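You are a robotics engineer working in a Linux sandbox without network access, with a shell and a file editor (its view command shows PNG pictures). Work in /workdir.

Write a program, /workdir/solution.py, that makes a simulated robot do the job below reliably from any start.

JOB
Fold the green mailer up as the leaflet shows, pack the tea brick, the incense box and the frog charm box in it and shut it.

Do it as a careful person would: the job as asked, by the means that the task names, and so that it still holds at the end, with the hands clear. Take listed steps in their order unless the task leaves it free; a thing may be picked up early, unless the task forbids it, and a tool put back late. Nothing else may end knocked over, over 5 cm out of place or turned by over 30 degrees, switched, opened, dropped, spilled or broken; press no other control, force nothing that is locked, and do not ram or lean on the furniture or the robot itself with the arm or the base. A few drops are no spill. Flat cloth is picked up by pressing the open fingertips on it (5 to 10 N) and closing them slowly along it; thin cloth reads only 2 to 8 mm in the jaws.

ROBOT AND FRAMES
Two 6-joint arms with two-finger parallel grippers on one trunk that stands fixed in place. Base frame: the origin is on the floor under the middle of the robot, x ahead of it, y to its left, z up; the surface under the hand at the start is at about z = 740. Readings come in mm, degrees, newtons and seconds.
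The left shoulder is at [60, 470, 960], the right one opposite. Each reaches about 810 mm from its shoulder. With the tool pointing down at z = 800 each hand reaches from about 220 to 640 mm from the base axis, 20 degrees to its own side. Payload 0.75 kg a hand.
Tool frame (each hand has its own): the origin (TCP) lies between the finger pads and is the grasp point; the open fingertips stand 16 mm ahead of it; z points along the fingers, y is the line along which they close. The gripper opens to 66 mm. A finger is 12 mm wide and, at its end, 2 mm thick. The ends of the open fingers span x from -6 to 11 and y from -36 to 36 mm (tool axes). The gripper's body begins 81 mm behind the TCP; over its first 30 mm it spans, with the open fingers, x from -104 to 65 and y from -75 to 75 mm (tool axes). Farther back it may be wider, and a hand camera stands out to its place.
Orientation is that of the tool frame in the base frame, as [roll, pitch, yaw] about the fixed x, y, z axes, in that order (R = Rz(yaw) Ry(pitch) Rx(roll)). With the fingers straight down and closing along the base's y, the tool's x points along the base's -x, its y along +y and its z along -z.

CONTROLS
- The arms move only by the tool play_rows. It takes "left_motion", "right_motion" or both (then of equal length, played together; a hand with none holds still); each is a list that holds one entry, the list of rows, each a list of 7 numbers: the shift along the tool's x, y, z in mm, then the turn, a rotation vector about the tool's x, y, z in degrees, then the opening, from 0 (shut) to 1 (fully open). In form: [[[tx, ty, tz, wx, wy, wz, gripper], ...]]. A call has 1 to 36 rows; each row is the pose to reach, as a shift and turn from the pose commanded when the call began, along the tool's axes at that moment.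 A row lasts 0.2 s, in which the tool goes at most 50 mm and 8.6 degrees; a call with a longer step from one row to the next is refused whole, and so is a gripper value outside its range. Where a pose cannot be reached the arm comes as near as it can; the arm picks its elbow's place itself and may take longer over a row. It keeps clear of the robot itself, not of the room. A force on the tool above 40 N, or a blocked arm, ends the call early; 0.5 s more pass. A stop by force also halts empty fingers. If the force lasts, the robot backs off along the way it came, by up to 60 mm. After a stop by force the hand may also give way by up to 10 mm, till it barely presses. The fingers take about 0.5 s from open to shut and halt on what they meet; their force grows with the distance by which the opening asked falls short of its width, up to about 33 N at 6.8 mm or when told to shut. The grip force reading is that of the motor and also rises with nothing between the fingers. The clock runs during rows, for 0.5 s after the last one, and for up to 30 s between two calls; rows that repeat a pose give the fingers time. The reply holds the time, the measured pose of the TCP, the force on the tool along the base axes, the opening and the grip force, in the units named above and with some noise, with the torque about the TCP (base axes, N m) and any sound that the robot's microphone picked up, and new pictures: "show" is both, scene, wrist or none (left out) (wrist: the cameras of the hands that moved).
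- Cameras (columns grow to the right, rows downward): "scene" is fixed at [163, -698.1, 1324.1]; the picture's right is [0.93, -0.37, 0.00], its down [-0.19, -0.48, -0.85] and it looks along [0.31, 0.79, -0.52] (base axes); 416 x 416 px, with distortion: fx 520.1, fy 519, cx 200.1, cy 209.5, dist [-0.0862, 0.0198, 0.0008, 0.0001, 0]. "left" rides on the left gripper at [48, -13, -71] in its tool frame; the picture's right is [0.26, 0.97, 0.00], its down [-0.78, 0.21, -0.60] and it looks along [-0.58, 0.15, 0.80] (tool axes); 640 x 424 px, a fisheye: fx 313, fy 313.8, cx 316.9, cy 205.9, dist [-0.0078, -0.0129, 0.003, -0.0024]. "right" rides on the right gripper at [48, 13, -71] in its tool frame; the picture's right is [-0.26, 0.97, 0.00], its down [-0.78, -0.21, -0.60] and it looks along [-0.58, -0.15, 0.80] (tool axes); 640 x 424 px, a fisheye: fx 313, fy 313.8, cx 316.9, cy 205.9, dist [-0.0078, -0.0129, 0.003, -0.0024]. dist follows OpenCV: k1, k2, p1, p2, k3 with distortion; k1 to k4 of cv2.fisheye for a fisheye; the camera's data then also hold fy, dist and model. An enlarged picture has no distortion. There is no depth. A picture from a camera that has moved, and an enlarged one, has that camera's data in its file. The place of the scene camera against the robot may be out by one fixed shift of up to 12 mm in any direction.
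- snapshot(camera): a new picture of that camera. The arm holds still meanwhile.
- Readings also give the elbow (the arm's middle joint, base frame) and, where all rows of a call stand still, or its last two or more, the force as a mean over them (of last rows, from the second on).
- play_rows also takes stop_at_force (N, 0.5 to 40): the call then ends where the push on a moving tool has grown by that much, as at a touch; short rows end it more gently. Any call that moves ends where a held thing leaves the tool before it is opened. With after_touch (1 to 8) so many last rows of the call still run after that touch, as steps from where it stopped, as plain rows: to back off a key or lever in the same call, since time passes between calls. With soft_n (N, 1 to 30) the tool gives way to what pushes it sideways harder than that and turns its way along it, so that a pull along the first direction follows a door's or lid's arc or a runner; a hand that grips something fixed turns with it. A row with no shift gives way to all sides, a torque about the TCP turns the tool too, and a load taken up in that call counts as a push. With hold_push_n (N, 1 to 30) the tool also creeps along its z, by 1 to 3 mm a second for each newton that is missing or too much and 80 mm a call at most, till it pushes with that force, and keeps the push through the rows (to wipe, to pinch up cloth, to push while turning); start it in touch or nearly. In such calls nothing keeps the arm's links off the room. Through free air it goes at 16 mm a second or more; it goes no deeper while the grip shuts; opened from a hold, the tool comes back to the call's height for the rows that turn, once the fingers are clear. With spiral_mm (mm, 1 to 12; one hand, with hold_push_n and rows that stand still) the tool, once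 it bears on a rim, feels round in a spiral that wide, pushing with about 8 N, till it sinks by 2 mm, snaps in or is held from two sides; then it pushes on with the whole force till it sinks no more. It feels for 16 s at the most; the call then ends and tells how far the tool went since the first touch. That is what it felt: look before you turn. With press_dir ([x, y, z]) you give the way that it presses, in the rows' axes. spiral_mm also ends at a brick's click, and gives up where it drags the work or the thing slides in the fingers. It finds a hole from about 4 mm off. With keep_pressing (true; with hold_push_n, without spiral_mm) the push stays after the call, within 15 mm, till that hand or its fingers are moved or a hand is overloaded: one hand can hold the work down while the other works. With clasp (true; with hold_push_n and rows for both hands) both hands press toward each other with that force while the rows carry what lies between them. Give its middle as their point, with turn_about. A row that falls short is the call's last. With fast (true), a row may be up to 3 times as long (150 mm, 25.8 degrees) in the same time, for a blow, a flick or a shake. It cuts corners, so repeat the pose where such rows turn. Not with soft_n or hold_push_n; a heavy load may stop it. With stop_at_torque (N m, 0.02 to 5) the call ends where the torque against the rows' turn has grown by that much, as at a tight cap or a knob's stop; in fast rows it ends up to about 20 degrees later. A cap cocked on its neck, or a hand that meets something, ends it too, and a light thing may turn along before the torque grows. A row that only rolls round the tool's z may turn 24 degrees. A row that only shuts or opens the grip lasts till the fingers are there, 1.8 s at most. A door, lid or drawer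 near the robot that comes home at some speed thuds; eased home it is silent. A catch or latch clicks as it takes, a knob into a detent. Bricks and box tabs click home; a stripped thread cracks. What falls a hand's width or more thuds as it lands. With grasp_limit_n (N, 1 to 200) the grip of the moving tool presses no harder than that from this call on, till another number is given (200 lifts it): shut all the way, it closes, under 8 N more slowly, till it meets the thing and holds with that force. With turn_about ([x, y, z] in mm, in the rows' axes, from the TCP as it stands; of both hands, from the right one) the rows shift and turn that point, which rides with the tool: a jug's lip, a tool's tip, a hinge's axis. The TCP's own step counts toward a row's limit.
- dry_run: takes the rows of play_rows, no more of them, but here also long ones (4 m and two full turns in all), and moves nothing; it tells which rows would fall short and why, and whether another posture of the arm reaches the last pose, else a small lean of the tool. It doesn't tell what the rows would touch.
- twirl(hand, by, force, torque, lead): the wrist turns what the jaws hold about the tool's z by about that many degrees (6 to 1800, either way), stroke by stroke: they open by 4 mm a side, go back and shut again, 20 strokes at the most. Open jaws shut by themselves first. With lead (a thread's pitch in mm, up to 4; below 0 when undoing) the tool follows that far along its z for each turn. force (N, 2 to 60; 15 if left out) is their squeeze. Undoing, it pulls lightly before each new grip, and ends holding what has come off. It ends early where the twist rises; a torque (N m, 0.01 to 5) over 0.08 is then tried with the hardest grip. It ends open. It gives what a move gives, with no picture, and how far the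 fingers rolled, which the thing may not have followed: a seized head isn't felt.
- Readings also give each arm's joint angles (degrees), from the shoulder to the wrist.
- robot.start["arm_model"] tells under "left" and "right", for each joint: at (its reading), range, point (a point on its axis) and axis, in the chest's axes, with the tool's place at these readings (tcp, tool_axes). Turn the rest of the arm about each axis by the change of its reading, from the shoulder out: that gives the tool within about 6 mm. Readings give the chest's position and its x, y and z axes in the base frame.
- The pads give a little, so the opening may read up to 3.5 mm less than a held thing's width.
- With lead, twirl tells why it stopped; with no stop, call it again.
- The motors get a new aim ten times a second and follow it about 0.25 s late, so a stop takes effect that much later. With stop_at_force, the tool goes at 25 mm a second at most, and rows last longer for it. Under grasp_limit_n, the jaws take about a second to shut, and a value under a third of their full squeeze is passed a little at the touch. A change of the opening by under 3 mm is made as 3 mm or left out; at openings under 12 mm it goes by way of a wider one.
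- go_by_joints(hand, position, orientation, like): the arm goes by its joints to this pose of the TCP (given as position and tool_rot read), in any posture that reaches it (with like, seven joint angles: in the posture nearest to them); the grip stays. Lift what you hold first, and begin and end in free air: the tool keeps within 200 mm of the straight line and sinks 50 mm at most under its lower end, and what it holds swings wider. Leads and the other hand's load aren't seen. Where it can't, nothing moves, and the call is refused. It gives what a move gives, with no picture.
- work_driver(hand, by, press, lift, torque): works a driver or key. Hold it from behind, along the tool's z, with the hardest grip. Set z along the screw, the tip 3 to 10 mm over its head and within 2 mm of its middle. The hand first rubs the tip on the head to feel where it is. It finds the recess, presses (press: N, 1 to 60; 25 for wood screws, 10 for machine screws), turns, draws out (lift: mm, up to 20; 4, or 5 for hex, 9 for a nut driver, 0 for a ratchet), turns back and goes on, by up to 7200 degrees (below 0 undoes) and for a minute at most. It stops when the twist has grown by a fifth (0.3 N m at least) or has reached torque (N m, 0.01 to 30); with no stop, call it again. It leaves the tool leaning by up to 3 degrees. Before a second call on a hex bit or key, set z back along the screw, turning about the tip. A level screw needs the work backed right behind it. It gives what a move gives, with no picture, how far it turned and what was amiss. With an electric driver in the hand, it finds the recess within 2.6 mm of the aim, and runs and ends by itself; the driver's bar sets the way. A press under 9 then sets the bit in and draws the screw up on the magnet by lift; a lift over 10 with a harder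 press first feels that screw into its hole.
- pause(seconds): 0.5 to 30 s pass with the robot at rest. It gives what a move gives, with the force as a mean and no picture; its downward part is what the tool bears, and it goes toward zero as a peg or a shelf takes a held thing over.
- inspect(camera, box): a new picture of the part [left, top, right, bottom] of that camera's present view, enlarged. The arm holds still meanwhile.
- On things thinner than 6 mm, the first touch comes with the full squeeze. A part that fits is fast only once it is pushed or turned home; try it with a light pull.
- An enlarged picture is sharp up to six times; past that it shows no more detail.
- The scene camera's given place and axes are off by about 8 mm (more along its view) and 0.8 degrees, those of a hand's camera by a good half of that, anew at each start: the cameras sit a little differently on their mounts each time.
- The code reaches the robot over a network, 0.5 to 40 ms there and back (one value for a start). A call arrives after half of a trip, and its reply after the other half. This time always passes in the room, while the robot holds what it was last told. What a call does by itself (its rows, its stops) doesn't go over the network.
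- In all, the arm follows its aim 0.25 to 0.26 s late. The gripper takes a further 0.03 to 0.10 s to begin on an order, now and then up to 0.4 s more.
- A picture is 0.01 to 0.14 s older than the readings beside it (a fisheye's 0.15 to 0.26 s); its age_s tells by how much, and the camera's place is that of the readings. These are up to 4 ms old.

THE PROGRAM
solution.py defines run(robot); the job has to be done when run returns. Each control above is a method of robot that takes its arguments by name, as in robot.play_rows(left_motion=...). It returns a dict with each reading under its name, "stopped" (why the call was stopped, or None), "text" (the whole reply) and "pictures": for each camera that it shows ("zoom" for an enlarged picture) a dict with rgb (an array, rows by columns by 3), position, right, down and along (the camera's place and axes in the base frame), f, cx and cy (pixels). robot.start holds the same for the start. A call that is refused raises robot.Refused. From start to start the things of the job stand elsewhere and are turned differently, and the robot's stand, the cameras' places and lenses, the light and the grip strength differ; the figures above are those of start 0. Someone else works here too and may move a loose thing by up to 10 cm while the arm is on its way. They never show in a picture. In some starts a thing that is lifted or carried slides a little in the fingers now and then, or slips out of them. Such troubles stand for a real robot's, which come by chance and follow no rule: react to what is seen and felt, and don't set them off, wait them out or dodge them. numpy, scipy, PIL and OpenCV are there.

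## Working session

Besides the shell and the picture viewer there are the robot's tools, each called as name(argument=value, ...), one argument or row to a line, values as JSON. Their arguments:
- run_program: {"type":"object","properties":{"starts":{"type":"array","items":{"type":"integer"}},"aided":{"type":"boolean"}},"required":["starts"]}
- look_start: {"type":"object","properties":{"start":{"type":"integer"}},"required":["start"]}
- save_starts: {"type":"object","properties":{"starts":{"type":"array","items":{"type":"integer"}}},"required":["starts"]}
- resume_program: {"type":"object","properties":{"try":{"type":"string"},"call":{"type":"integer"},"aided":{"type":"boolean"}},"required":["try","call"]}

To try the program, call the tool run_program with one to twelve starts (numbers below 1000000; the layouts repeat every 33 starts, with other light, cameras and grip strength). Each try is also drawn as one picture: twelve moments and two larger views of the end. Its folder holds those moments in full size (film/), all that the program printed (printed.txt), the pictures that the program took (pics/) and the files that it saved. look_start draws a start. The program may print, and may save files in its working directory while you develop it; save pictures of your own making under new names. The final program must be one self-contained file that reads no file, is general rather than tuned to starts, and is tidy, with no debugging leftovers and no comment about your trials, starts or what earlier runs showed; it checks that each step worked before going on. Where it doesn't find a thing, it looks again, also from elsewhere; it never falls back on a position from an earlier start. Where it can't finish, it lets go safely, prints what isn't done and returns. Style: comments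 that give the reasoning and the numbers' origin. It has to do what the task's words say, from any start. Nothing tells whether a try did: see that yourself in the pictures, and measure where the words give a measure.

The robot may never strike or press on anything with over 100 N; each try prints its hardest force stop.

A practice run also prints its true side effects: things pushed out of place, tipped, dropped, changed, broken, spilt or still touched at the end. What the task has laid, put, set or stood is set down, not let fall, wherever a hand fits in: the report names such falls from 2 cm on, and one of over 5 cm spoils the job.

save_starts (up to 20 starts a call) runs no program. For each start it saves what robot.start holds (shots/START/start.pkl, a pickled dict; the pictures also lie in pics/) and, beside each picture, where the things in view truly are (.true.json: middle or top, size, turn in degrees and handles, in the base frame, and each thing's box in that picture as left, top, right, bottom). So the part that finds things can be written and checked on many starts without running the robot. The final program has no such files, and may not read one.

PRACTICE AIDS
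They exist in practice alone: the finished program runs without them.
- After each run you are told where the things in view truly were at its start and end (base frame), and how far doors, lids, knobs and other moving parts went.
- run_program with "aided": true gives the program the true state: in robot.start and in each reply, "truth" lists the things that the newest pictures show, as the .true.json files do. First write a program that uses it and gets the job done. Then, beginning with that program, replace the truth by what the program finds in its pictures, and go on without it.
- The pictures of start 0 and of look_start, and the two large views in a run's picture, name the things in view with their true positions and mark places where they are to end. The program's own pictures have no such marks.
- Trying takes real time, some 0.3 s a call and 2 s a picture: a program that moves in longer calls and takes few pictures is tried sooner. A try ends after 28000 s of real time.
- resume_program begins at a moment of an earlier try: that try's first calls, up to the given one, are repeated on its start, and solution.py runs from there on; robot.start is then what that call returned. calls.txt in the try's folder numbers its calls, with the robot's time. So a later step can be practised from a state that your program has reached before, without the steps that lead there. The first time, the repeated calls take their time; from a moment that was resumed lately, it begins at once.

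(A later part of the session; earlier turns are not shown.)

View /workdir/tmp/s.png

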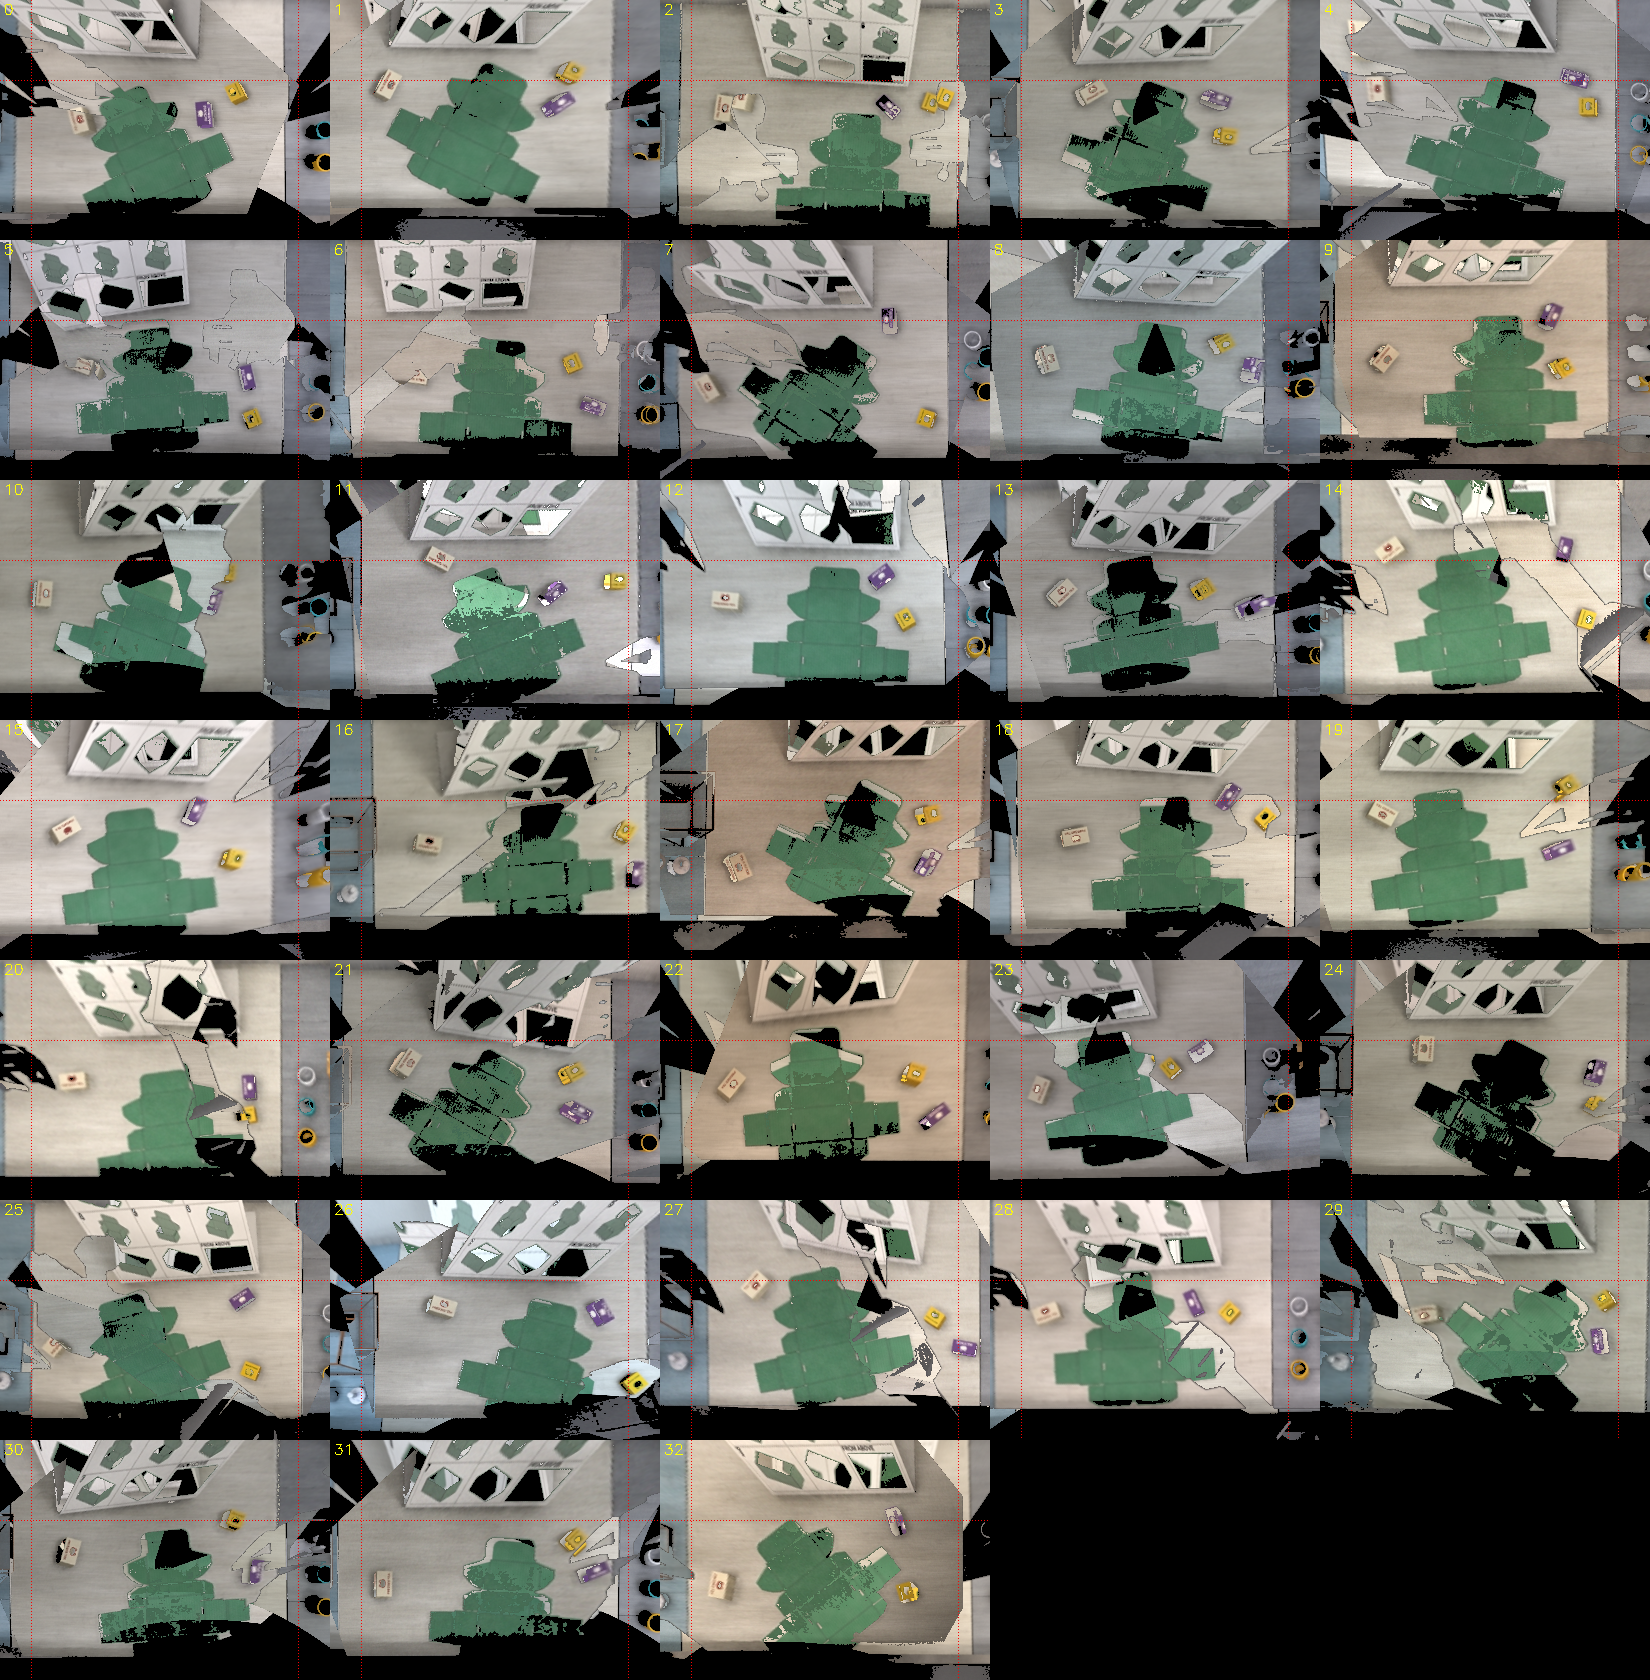

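```bash
cd /workdir
python3 - <<'E'
import pickle
L=pickle.load(open('/workdir/runs/080_start22/log.pkl','rb'))
import collections
print(collections.Counter((e['control'],bool(e.get('truth'))) for e in L))
for e in L:
    if e['control']=='inspect': z=e['pictures']['zoom']; print(z['rgb'].shape,{k:v for k,v in z.items() if k!='rgb'}); print(e['text'][:400]); break
E
cat src/t2.py src/t3.py src/t4.py; cat src/lib.py | head -70
```

```text
Counter({('play_rows', True): 120, ('inspect', True): 47, ('snapshot', True): 21, ('go_by_joints', True): 2, ('start', True): 1})
(416, 416, 3) {'position': array([-132.3,  441.2, 1320.2]), 'right': array([-0.6707, -0.7417,  0.    ]), 'down': array([-0.4209,  0.3806, -0.8234]), 'along': array([ 0.6108, -0.5522, -0.5674]), 'f': 793.6, 'cx': 255.5, 'cy': 170.1, 'age_s': 0.078}
1.85 times; it has an f, cx and cy of its own
FRONT=Flap(['front'],'front',(-117.8,45)); TUCKF=Flap(['tuck'],'tuck',(TUCK_END,20))
def trial(b):
    b.face(1)
    b.scoop(FRONT,45,[(22,35)],10); b.face(-1)
    b.scoop(TUCKF,50,[(150,-10),(170,0)],10); b.mark('scooped')
    b.locate(); b.lift_back(120); b.mark('lifted'); b.locate()
    b.raise_back(163); b.mark('back')
    b.raise_front(163); b.mark('front')
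def trial(b):
    dry=hasattr(b,'acc')
    if dry: b.expect({'back':60,'front':20,'tuck':15})
    b.face(-1); b.locate(); b.raise_back(); b.mark('back'); b.raise_front(); b.mark('front')
    for k in range(3):
        b.locate()
        if abs(b.mailer.yaw)<3 and abs(b.mailer.x-385)<8: break
        b.slide(385,0,0)
    b.mark('square')
    for s in(1,-1):
        b.face(s); b.fold_ear('back',170); b.fold_ear('front',170)
    if dry: b.expect({'back':64,'front':64})
    b.mark('ears'); b.locate(); b.stand_back_wall(); b.mark('stood')
    for s in(1,-1):
        b.face(s); b.scoop(INNERF,70,[(12,10),(0,-20)],9); b.make_side(); b.mark(f'side{s}')
def trial(b):
  arm=b.own
  for lx in(12,6,0,-6,-12,-18,-24,-30):
    row=[]
    for lean in range(60,-1,-6):
      side=min(110-lean,90)
      p=finger_at(b.spot(('side',1),vec(0,SIDE+56,-1),{('side',1):side}),turn(lx*Y)@upright(180,0,lean),-Y)
      Q=arm.postures(*b.to_base(p)); row.append(' '.join('%d/%d/%d:%d'%(q[3],q[4],q[5],arm.ease(q)) for q in Q))
    print(lx,' | '.join(row))
  print(arm.limits)
def other_pts(b,arm): o=b.arms[-arm.sign]; return hand_points(*o.pose(o.goal),o.grip)
def hold_front(b,avoid,y=-55):
    arm=b.other; first=b.fold('front')
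    def stroke(look,aside):
        def at(a,grip=0,depth=24): return b.riding('front',Pose((-117.8+depth,y,1.5),ry(-90)@upright(look,0,aside)),{'front':a}).moved(grip=grip)
        return [at(first,.5,-40),at(first,.5),at(first),at(first)],[at(a) for a in steps(first,91,3)]
    o={(l,a):stroke(l,a) for l in(90,-90) for a in(0,-12,-24,-36)}
    enter,pull=o[b.choose(arm,{k:sum(v,[]) for k,v in o.items()},['front',('front ear',-1),('back ear',-1)],avoid)]
    b.approach(arm,enter+pull); b.go(arm,*enter,speed=10); b.go(arm,*pull,*[pull[-1].moved(push=-10*UP)]*2,speed=4); b.expect({'front':91}); b.peek('front held')
def let_go(b,arm,grip=.5,back=70):
    p=b.aim(arm).moved(push=NONE); b.go(arm,p,p,*[p.moved(grip=grip)]*3,p.moved(-back*p.axes[:,2],grip=grip),speed=10)
def hold_back(b,avoid):
    arm,ear=b.other,('back ear',-1); first,splay=b.fold('back'),b.fold(ear)
    def stroke(look,lean):
        poses=[]
        for angle in [first,*steps(first,92,4)]:
            shape={'back':angle,ear:splay}; across=b.placed(ear,shape)[0][:,2]; down=turn(lean*Y)@-UP; down=down-across*(down@across); down,across=down/norm(down),across*look
            poses.append(Pose(b.spot(ear,vec(WALL+25,-EAR-38,CARD/2),shape),np.c_[np.cross(across,down),across,down]))
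        return [poses[0].moved(-70*poses[0].axes[:,2],grip=.5),poses[0].moved(grip=.5),poses[0],poses[0]],poses
    o={(l,a):stroke(l,a) for l in(1,-1) for a in(-36,-30,-22,-15)}
    enter,pull=o[b.choose(arm,{k:sum(v,[]) for k,v in o.items()},['back',ear,('front ear',-1)],avoid)]
    b.approach(arm,enter+pull); b.go(arm,*enter,speed=10); b.peek('ear'); b.go(arm,*pull,*[pull[-1].moved(push=-8*UP)]*2,speed=4); b.expect({'back':92}); b.peek('back held')
def roll_poses(b,wait=83):
    inner=('inner',1); side,curl=b.fold(('side',1)),b.fold(('top',1))+b.fold(inner)
    def tip(side,curl,reach): return b.spot(inner,vec(0,INNER+reach,-1.5),{('side',1):side,('top',1):.5*curl,inner:.5*curl})
    def tool(lean): return turn(-12*Y)@upright(180,0,lean)
    rise=[finger_at(tip(side+k*(wait-side),curl+max(k,0)*(50-curl),40)+14*(1-k)*Y,tool(10+10*max(k,0)),Y) for k in [-.25,*steps(-.25,1,.1)]]
    rise=[rise[0].moved(vec(0,15,50)),*rise]; over=[]
    for curl in steps(50,176,5):
        point=tip(np.interp(curl,(100,125),(wait,90)),curl,np.interp(curl,(50,100,140,180),(40,36,40,44))); lean=np.interp(curl,(80,125),(20,0)); outside=SIDE+np.interp(curl,(100,125),(30,2.5))
        over.append(finger_at(point,tool(lean),Y,min((outside-point[1])/cos(lean)/66,1)))
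    return rise+over[:10],over[10:]
def press_top(b,forces=(4,8,12,16,20)):
    b.locate(); p=Pose((0,83,70),turn(-12*Y)@upright(270,0,0))
    b.approach(b.own,[p.moved(40*UP),p]); b.go(b.own,p.moved(10*UP)); b.go(b.own,p,speed=2); b.peek('touch')
    for f in forces: b.go(b.own,*[p.moved(push=-f*UP)]*2); b.peek(f)
    b.lift_off(b.own); b.peek('off')
INNERF=Flap([('top',1),('inner',1)],('inner',1),(22,INNER_END))

def hold_walls(b,avoid,force=9):
    arm=b.other
    def on_ear(wall,r,angle): return b.spot((wall+' ear',-1),vec(PANELS[wall][1][0]*(WALL+64.1-(r-21.8)*.583),-EAR-r,1.5),{wall:angle})
    rs={w:min(np.arange(23,42),key=lambda r:abs(abs(on_ear(w,r,b.fold(w))[0])-39)) for w in('front','back')}
    def stroke(look,heading,lean):
        axes=rz(-heading)@upright(look,0,-lean); low=np.sign(-axes[2,0]); touch=axes@vec(8.5*low,0,-12); poses=[]
        for k in [0,*steps(0,1,.05)]:
            f,k=[on_ear(w,r,b.fold(w)+k*(92-b.fold(w))) for w,r in rs.items()]
            poses.append(Pose((f+k)/2-touch,axes,min((k[0]-f[0]-12)/66,1)))
        return [poses[0].moved(vec(0,-50,25)),poses[0].moved(8*UP),poses[0]],poses
    o={(l,h,a):stroke(l,h,a) for l in(90,-90) for h in(0,10) for a in(66,72,78)}
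    m=b.mailer; b.expect({'front':92,'back':92})
    enter,pull=o[b.choose(arm,{k:v[1][-3:] for k,v in o.items()},['front','back',('front ear',-1),('back ear',-1)],avoid)]; b.mailer=m
    b.approach(arm,enter+pull); b.go(arm,*enter[1:],speed=6); b.peek('on ears')
    def pk(t): b.peek(t); print('    holder',b.where(arm).at.round(1),(b.where(arm).at-b.aim(arm).at).round(1),arm.gap)
    b.go(arm,*[pull[0].moved(push=-force*UP*k) for k in(.3,.6,1,1)]); pk('pressed')
    pull=[p.moved(push=-force*UP) for p in pull]; n=len(pull)//3
    for k in range(0,len(pull),n): b.go(arm,*pull[k:k+n],speed=4); pk(k)
    b.expect({'front':90,'back':90})
```

```bash
cd /workdir; python3 - <<'E'
import pickle
L=pickle.load(open('/workdir/runs/080_start22/log.pkl','rb'))
for e in L:
    if 634<=e['n']<=646:
        T={t['name']:t for t in e['truth']}
        print(e['n'],e['control'],len(T),T.get('green mailer tuck flap',{}).get('now'),e['time'])
E
cat > tmp/view.py <<'E'
import json,glob,pickle,numpy as np
exec(''.join(open(f).read() for f in sorted(glob.glob('/workdir/src/[a-e]_*.py'))))
st=pickle.load(open('/workdir/shots/14/start.pkl','rb')); A=Arm(st,'left'); pic=st['pictures']['left']; q0=A.q.copy()
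def cam(q):
    (p0,R0),(p,R)=A.chain(q0)[:2],A.chain(q)[:2]; C=R@R0.T
    return dict(pic,position=p+C@(pic['position']-p0),**{k:C@pic[k] for k in('right','down','along')})
box={'front':90,'back':90}
stages=[Mailer(350,0,45),Mailer(350,0,-45),Mailer(350,0,45,{'back':70}),Mailer(385,0,0,box),Mailer(385,0,0,{**box,**{(k,s):90 for s in(1,-1) for k in('front ear','back ear')}})]
C=np.vstack([m.cloud()[::9] for m in stages])
def view(q,grip=0):
    c=cam(q); uv=project(c,C); mask=np.zeros((424,640),np.uint8)
    p,R=A.chain(q)[:2]
    for s in(1,-1):
        F=((FINGER_POINTS+33*grip*Y)*[1,s,1])@R.T+p; F=F[((F-c['position'])@c['along'])>5]
        cv2.fillConvexPoly(mask,cv2.convexHull(np.int32(project(c,F))),1)
    ok=(np.hypot(*(uv-(317,206)).T)<335)&(sample(mask.astype(np.float32),uv,1.)<.5)&(uv[:,1]>4)
    return ok.mean(),c,uv,mask
if __name__=='__main__':
  rng=np.random.default_rng(0)
  for goal in((300,210,1090),(330,260,1070),(270,150,1100),(290,70,1080)):
    def cost(q):
        if A.ease(q)<30: return 1e3
        f,c,uv,_=view(q); P=hand_points(*A.chain(q)[:2],1)
        return 300*(1-f)+norm(c['position']-goal)/3+max(0,goal[1]-110-P[:,1].min())+max(0,930-P[:,2].min())+max(0,P[:,0].max()-560)+(q[4]<0)*20
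    res=[]
    for t in range(10):
        qs=rng.uniform([10,-40,50,-120,-90,-170],[80,50,150,120,110,170],(150,6)); q=min(qs,key=cost); c=cost(q)
        for k in range(900):
            q2=q+rng.normal(size=6)*rng.choice([.7,2,6]); c2=cost(q2)
            if c2<c: q,c=q2,c2
        res.append((c,q))
    print(goal)
    for c,q in sorted(res,key=lambda r:r[0])[:4]:
        f,cm,uv,_=view(q); p,R=A.chain(q)[:2]; P=hand_points(p,R,1); print('  %.0f'%c,q.round(),'%.2f'%f,cm['position'].round(),'tcp',p.round(),'z',R[:,2].round(1),'min',P.min(0).round(),uv.min(0).round(),uv.max(0).round())
E
python3 tmp/view.py
```

```text
(300, 210, 1090)
  30 [ 24.  -7. 116.  71.  52.  -1.] 0.94 [ 315.  217. 1122.] tcp [ 371.  170. 1075.] z [ 0.1 -0.9 -0.4] min [ 292.  140. 1035.] [306. -51.] [654. 305.]
  32 [ 25. -16. 139. 105.  37. -16.] 0.93 [ 286.  240. 1086.] tcp [ 352.  208. 1040.] z [ 0.4 -0.8 -0.3] min [214. 186. 982.] [319. -29.] [676. 310.]
  33 [ 17.  -4. 116.  76.  72. -28.] 0.95 [ 300.  257. 1115.] tcp [ 345.  187. 1088.] z [-0.1 -0.9 -0.3] min [ 284.  162. 1033.] [345. -27.] [653. 305.]
  34 [ 50.  -7. 101.  14.  87. -74.] 0.96 [ 258.  256. 1108.] tcp [ 230.  198. 1049.] z [-0.2 -0.1 -1. ] min [ 162.  102. 1029.] [324. -43.] [635. 281.]
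(330, 260, 1070)
  24 [ 32.   3.  99.  25.  94. -98.] 0.96 [ 332.  292. 1067.] tcp [ 286.  232. 1024.] z [-0.4 -0.2 -0.9] min [ 243.  152. 1000.] [343. -48.] [660. 312.]
  25 [  38.    1.   95.   11.   94. -104.] 0.95 [ 343.  279. 1093.] tcp [ 295.  237. 1034.] z [-0.3 -0.  -1. ] min [ 217.  150. 1012.] [330. -67.] [656. 288.]
  26 [ 14.   0. 120.  77.  63. -12.] 0.92 [ 335.  261. 1076.] tcp [ 384.  209. 1027.] z [ 0.1 -0.9 -0.4] min [311. 180. 979.] [260. -42.] [630. 316.]
  26 [ 13.  -2. 122.  77.  61.  -7.] 0.93 [ 334.  266. 1083.] tcp [ 385.  218. 1031.] z [ 0.1 -0.9 -0.4] min [307. 189. 983.] [267. -39.] [628. 311.]
(270, 150, 1100)
  40 [ 54.   1.  86.  20.  95. -51.] 0.95 [ 234.  203. 1143.] tcp [ 212.  141. 1085.] z [-0.3 -0.2 -0.9] min [ 153.   40. 1061.] [359. -35.] [640. 289.]
  41 [ 28. -12. 115.  69.  55.  -6.] 0.95 [ 274.  212. 1150.] tcp [ 330.  155. 1114.] z [ 0.1 -0.9 -0.4] min [ 257.  126. 1070.] [345. -39.] [662. 297.]
  43 [ 55.  -6.  97.  18.  89. -56.] 0.96 [ 222.  226. 1126.] tcp [ 201.  163. 1069.] z [-0.2 -0.2 -1. ] min [ 137.   65. 1047.] [359. -37.] [639. 288.]
  47 [ 25. -16. 127.  80.  51. -15.] 0.94 [ 263.  233. 1119.] tcp [ 323.  179. 1085.] z [ 0.2 -0.9 -0.4] min [ 245.  151. 1035.] [328. -42.] [662. 312.]
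(290, 70, 1080)
  58 [ 53.  -8. 102.  -4.  32. 101.] 0.93 [ 285.   99. 1189.] tcp [ 352.   93. 1133.] z [ 0.5 -0.6 -0.6] min [ 197.   65. 1096.] [365. -35.] [657. 283.]
  58 [49. 11. 71. 17. 58. 65.] 0.95 [ 315.   46. 1200.] tcp [ 373.   26. 1139.] z [ 0.2 -0.7 -0.7] min [ 286.  -11. 1104.] [345. -52.] [651. 284.]
  63 [  70.    9.   81.  -22.  101. -103.] 0.90 [ 279.  148. 1148.] tcp [ 255.  151. 1064.] z [ 0.3  0.3 -0.9] min [ 104.   43. 1041.] [323. -50.] [658. 292.]
  64 [56. 10. 79. 25. 73. -9.] 0.88 [ 228.  102. 1129.] tcp [ 252.   35. 1080.] z [-0.2 -0.5 -0.9] min [ 182.  -21. 1051.] [ 315. -101.] [661. 274.]Traceback (most recent call last):
  File "<stdin>", line 6, in <module>
KeyError: 'time'
```

```bash
cd /workdir; python3 - <<'E'
import pickle,glob
from PIL import Image
import numpy as np
L=pickle.load(open('/workdir/runs/080_start22/log.pkl','rb'))
for e in L:
    if 634<=e['n']<=646:
        T={t['name']:t for t in e['truth']}
        print(e['n'],e['control'],len(T),T.get('green mailer tuck flap',{}).get('now'))
ims=[p['rgb'] for e in L if e['control']=='snapshot' for p in e['pictures'].values()]
S=Image.new('RGB',(1920,424*3))
for k,i in enumerate([0,1,3,4,6,7,16,17,19]): S.paste(Image.fromarray(ims[i]),(k%3*640,k//3*424))
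S.resize((1600,1060)).save('tmp/s.png')
E
```

```text
634 inspect 16 5.9
635 play_rows 16 37.6
636 inspect 16 37.6
637 play_rows 16 71.1
638 inspect 16 71.1
639 play_rows 16 104.9
640 inspect 16 104.9
641 play_rows 16 109.1
642 inspect 16 109.1
643 play_rows 16 58.3
644 play_rows 16 58.3
645 play_rows 16 58.3
646 play_rows 16 58.3
```

View /workdir/tmp/s.png

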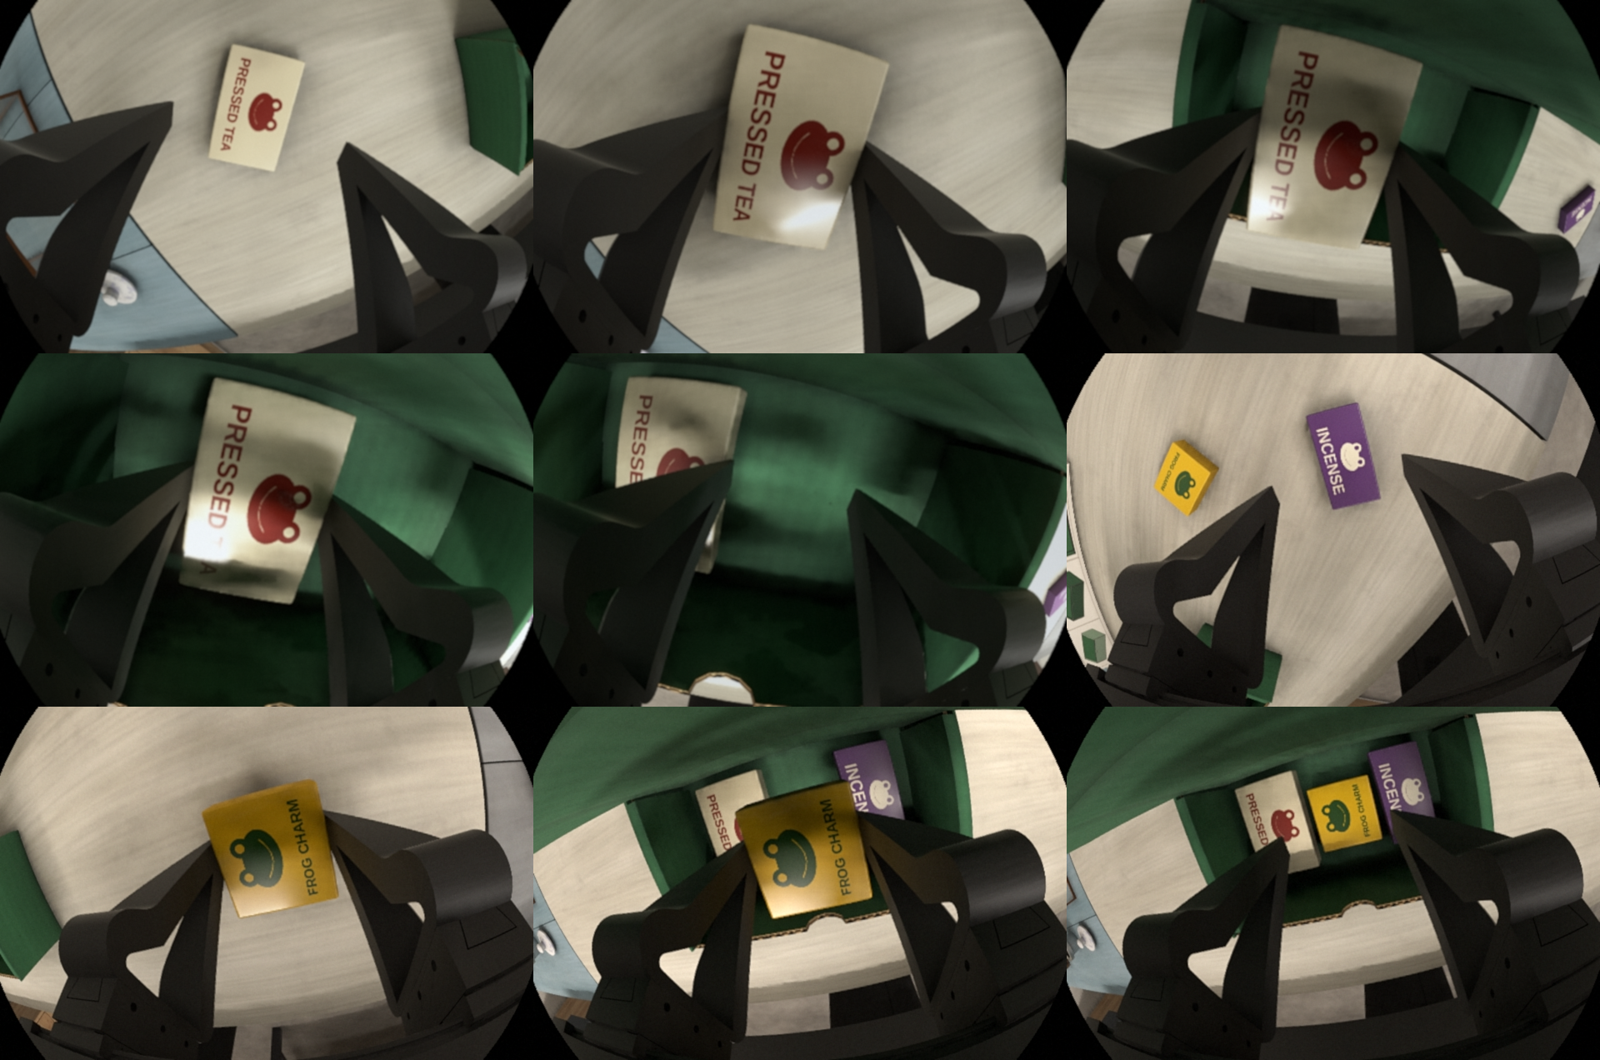

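```bash
cd /workdir; sed -i 's/def view(q,grip=0)/def view(q,grip=1)/; s/for goal in.*:/for goal in((300,200,1070),(340,260,1050),(290,80,1080),(430,200,1070)):/; s/+(q\[4\]<0)\*20/+(q[4]<0)*20+abs(q[3])\/6/' tmp/view.py; python3 tmp/view.py
```

```text
(300, 200, 1070)
  22 [ 38.   7.  91.  19.  81. -16.] 0.97 [ 302.  224. 1087.] tcp [ 330.  175. 1021.] z [-0.2 -0.3 -0.9] min [264.  96. 995.] [163. -42.] [514. 332.]
  27 [ 42.   1.  97.   9.  74. -38.] 0.97 [ 305.  246. 1083.] tcp [ 328.  187. 1023.] z [ 0.  -0.2 -1. ] min [ 245.   90. 1005.] [155. -34.] [496. 328.]
  27 [ 45.  -3. 101.   7.  71. -33.] 0.97 [ 283.  246. 1083.] tcp [ 311.  188. 1024.] z [ 0.  -0.2 -1. ] min [ 222.   91. 1007.] [152. -35.] [494. 326.]
  28 [  51.   -9.  114.   -9.   45. -119.] 0.97 [ 345.  213. 1095.] tcp [ 329.  169. 1021.] z [ 0.4 -0.3 -0.9] min [168. 115. 995.] [160. -58.] [528. 269.]
(340, 260, 1050)
  16 [  48.  -17.  129.   -9.   30. -117.] 0.97 [ 331.  259. 1064.] tcp [322. 207. 994.] z [ 0.5 -0.4 -0.8] min [155. 158. 966.] [169. -49.] [533. 284.]
  16 [ 14.   5. 120.  66.  67.  18.] 0.99 [ 341.  264. 1051.] tcp [360. 224. 976.] z [-0.1 -0.8 -0.5] min [292. 194. 941.] [131.  -4.] [522. 339.]
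  17 [ 14.   5. 121.  68.  66.  15.] 0.98 [ 338.  259. 1050.] tcp [362. 218. 977.] z [-0.1 -0.9 -0.5] min [294. 187. 944.] [141.  -6.] [536. 343.]
  18 [  37.  -17.  129.   17.   30. -157.] 0.98 [ 354.  271. 1070.] tcp [ 337.  221. 1000.] z [ 0.4 -0.5 -0.8] min [175. 184. 972.] [168. -47.] [524. 283.]
(290, 80, 1080)
  36 [ 47.   1. 111.  42.  34.  74.] 0.92 [ 296.   95. 1084.] tcp [ 326.   81. 1004.] z [ 0.1 -0.7 -0.7] min [231.  53. 975.] [138.   2.] [546. 367.]
  38 [  76.    5.   99.  -41.   65. -100.] 0.94 [ 275.  100. 1111.] tcp [ 281.   87. 1025.] z [ 0.6 -0.1 -0.8] min [ 106.   11. 1012.] [174. -51.] [509. 305.]
  41 [ 55.  23.  62.  -1.  98. -25.] 0.95 [ 309.  142. 1114.] tcp [ 329.  101. 1040.] z [-0.   0.1 -1. ] min [ 247.  -28. 1024.] [146. -35.] [497. 340.]
  41 [50.  9. 80. 17. 70. 91.] 0.96 [ 296.   63. 1158.] tcp [ 324.   70. 1076.] z [ 0.  -0.4 -0.9] min [ 246.   33. 1050.] [162. -43.] [502. 295.]
(430, 200, 1070)
  20 [20. 20. 91. 53. 75. 55.] 0.97 [ 431.  197. 1074.] tcp [429. 174. 990.] z [-0.2 -0.7 -0.6] min [363. 143. 960.] [158. -53.] [511. 339.]
  21 [  43.    3.  101.   -0.   49. -130.] 0.95 [ 419.  203. 1079.] tcp [ 398.  161. 1006.] z [ 0.3 -0.3 -0.9] min [242. 103. 980.] [148. -39.] [531. 298.]
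  23 [  42.    4.   99.    0.   51. -126.] 0.94 [ 423.  210. 1080.] tcp [ 402.  164. 1009.] z [ 0.3 -0.3 -0.9] min [246. 105. 982.] [148. -41.] [520. 299.]
  27 [20. 16. 94. 52. 72. 59.] 0.96 [ 420.  198. 1083.] tcp [420. 177. 999.] z [-0.2 -0.7 -0.7] min [350. 147. 972.] [162. -56.] [505. 328.]
```

```bash
cd /workdir/src; ls -la; wc -l *.py; cat mk.sh
```

```text
total 160
drwxr-xr-x  2 agent agent  4096 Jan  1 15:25 .
drwxr-xr-x 10 agent agent  4096 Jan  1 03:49 ..
-rw-r--r--  1 agent agent  1519 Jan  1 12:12 a_math.py
-rw-r--r--  1 agent agent  8553 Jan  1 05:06 b_arm.py
-rw-r--r--  1 agent agent  5988 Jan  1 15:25 c_card.py
-rw-r--r--  1 agent agent  9019 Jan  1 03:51 d_see.py
-rw-r--r--  1 agent agent  1938 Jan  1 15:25 dry.py
-rw-r--r--  1 agent agent 14466 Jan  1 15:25 e_move.py
-rw-r--r--  1 agent agent  1361 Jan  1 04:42 f_job.py
-rw-r--r--  1 agent agent 27283 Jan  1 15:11 g_fold.py
-rw-r--r--  1 agent agent  5829 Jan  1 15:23 h_shut.py
-rw-r--r--  1 agent agent  5243 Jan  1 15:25 i_pack.py
-rw-r--r--  1 agent agent  4543 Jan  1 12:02 lib.py
-rwxr-xr-x  1 agent agent  1222 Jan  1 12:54 mk.sh
-rw-r--r--  1 agent agent   188 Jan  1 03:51 t1.py
-rw-r--r--  1 agent agent   365 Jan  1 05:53 t2.py
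-rw-r--r--  1 agent agent   653 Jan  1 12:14 t3.py
-rw-r--r--  1 agent agent   409 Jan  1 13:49 t4.py
-rw-r--r--  1 agent agent   518 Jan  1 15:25 t5.py
-rw-r--r--  1 agent agent    54 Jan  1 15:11 t6.py
-rw-r--r--  1 agent agent   205 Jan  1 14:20 y_hooks.py
-rw-r--r--  1 agent agent  6126 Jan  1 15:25 z_dev.py
   71 a_math.py
  154 b_arm.py
  130 c_card.py
  174 d_see.py
   34 dry.py
  274 e_move.py
   29 f_job.py
  485 g_fold.py
  103 h_shut.py
   97 i_pack.py
   58 lib.py
    4 t1.py
    8 t2.py
   15 t3.py
   10 t4.py
   10 t5.py
    2 t6.py
   16 y_hooks.py
   81 z_dev.py
 1755 total
#!/bin/bash
# mk.sh trial.py  (ST=run/name embeds the marked states of those runs);  mk.sh alone builds the final program
cd /workdir/src; cat [a-y]_*.py > ../solution.py
if [ -n "$1" ]; then
  if [ -n "$ST" ]; then python3 - >> ../solution.py <<PY
import glob,sys,os
run,name='$ST'.split('/')
if name[0]=='@':
    import pickle
    for r in run.split(','):
      for d in glob.glob(f'/workdir/runs/{r}*'):
        L=pickle.load(open(d+'/log.pkl','rb')); n=int(name[1:]); e=[x for x in L if x['n']==n][0]
        st=pickle.load(open((glob.glob(d+'/state_*.pkl') or [os.environ['BASE']])[0],'rb'))
        for k in(1,-1): st['arms'][k].update(e['arm'][k])
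        st['mailer']=e['mailer']; st['rest'].update(n=n,side=e['side'],T={},seen={}); pickle.dump(st,open(f'{d}/state_{name}.pkl','wb')); open(d+'/marks.txt','a').write(f'{name} {n}\\n')
F=[f for r in run.split(',') for f in sorted(glob.glob(f'/workdir/runs/{r}*/state_{name}.pkl'))]
print('STATE=',[open(f,'rb').read() for f in F])
for f in F: d=os.path.dirname(f); print(os.path.basename(d),[l.strip() for l in open(d+'/marks.txt') if l.split()[0]==name],file=sys.stderr)
PY
  fi
  cat z_dev.py lib.py "$@" >> ../solution.py
fi
python3 -m py_compile ../solution.py
```

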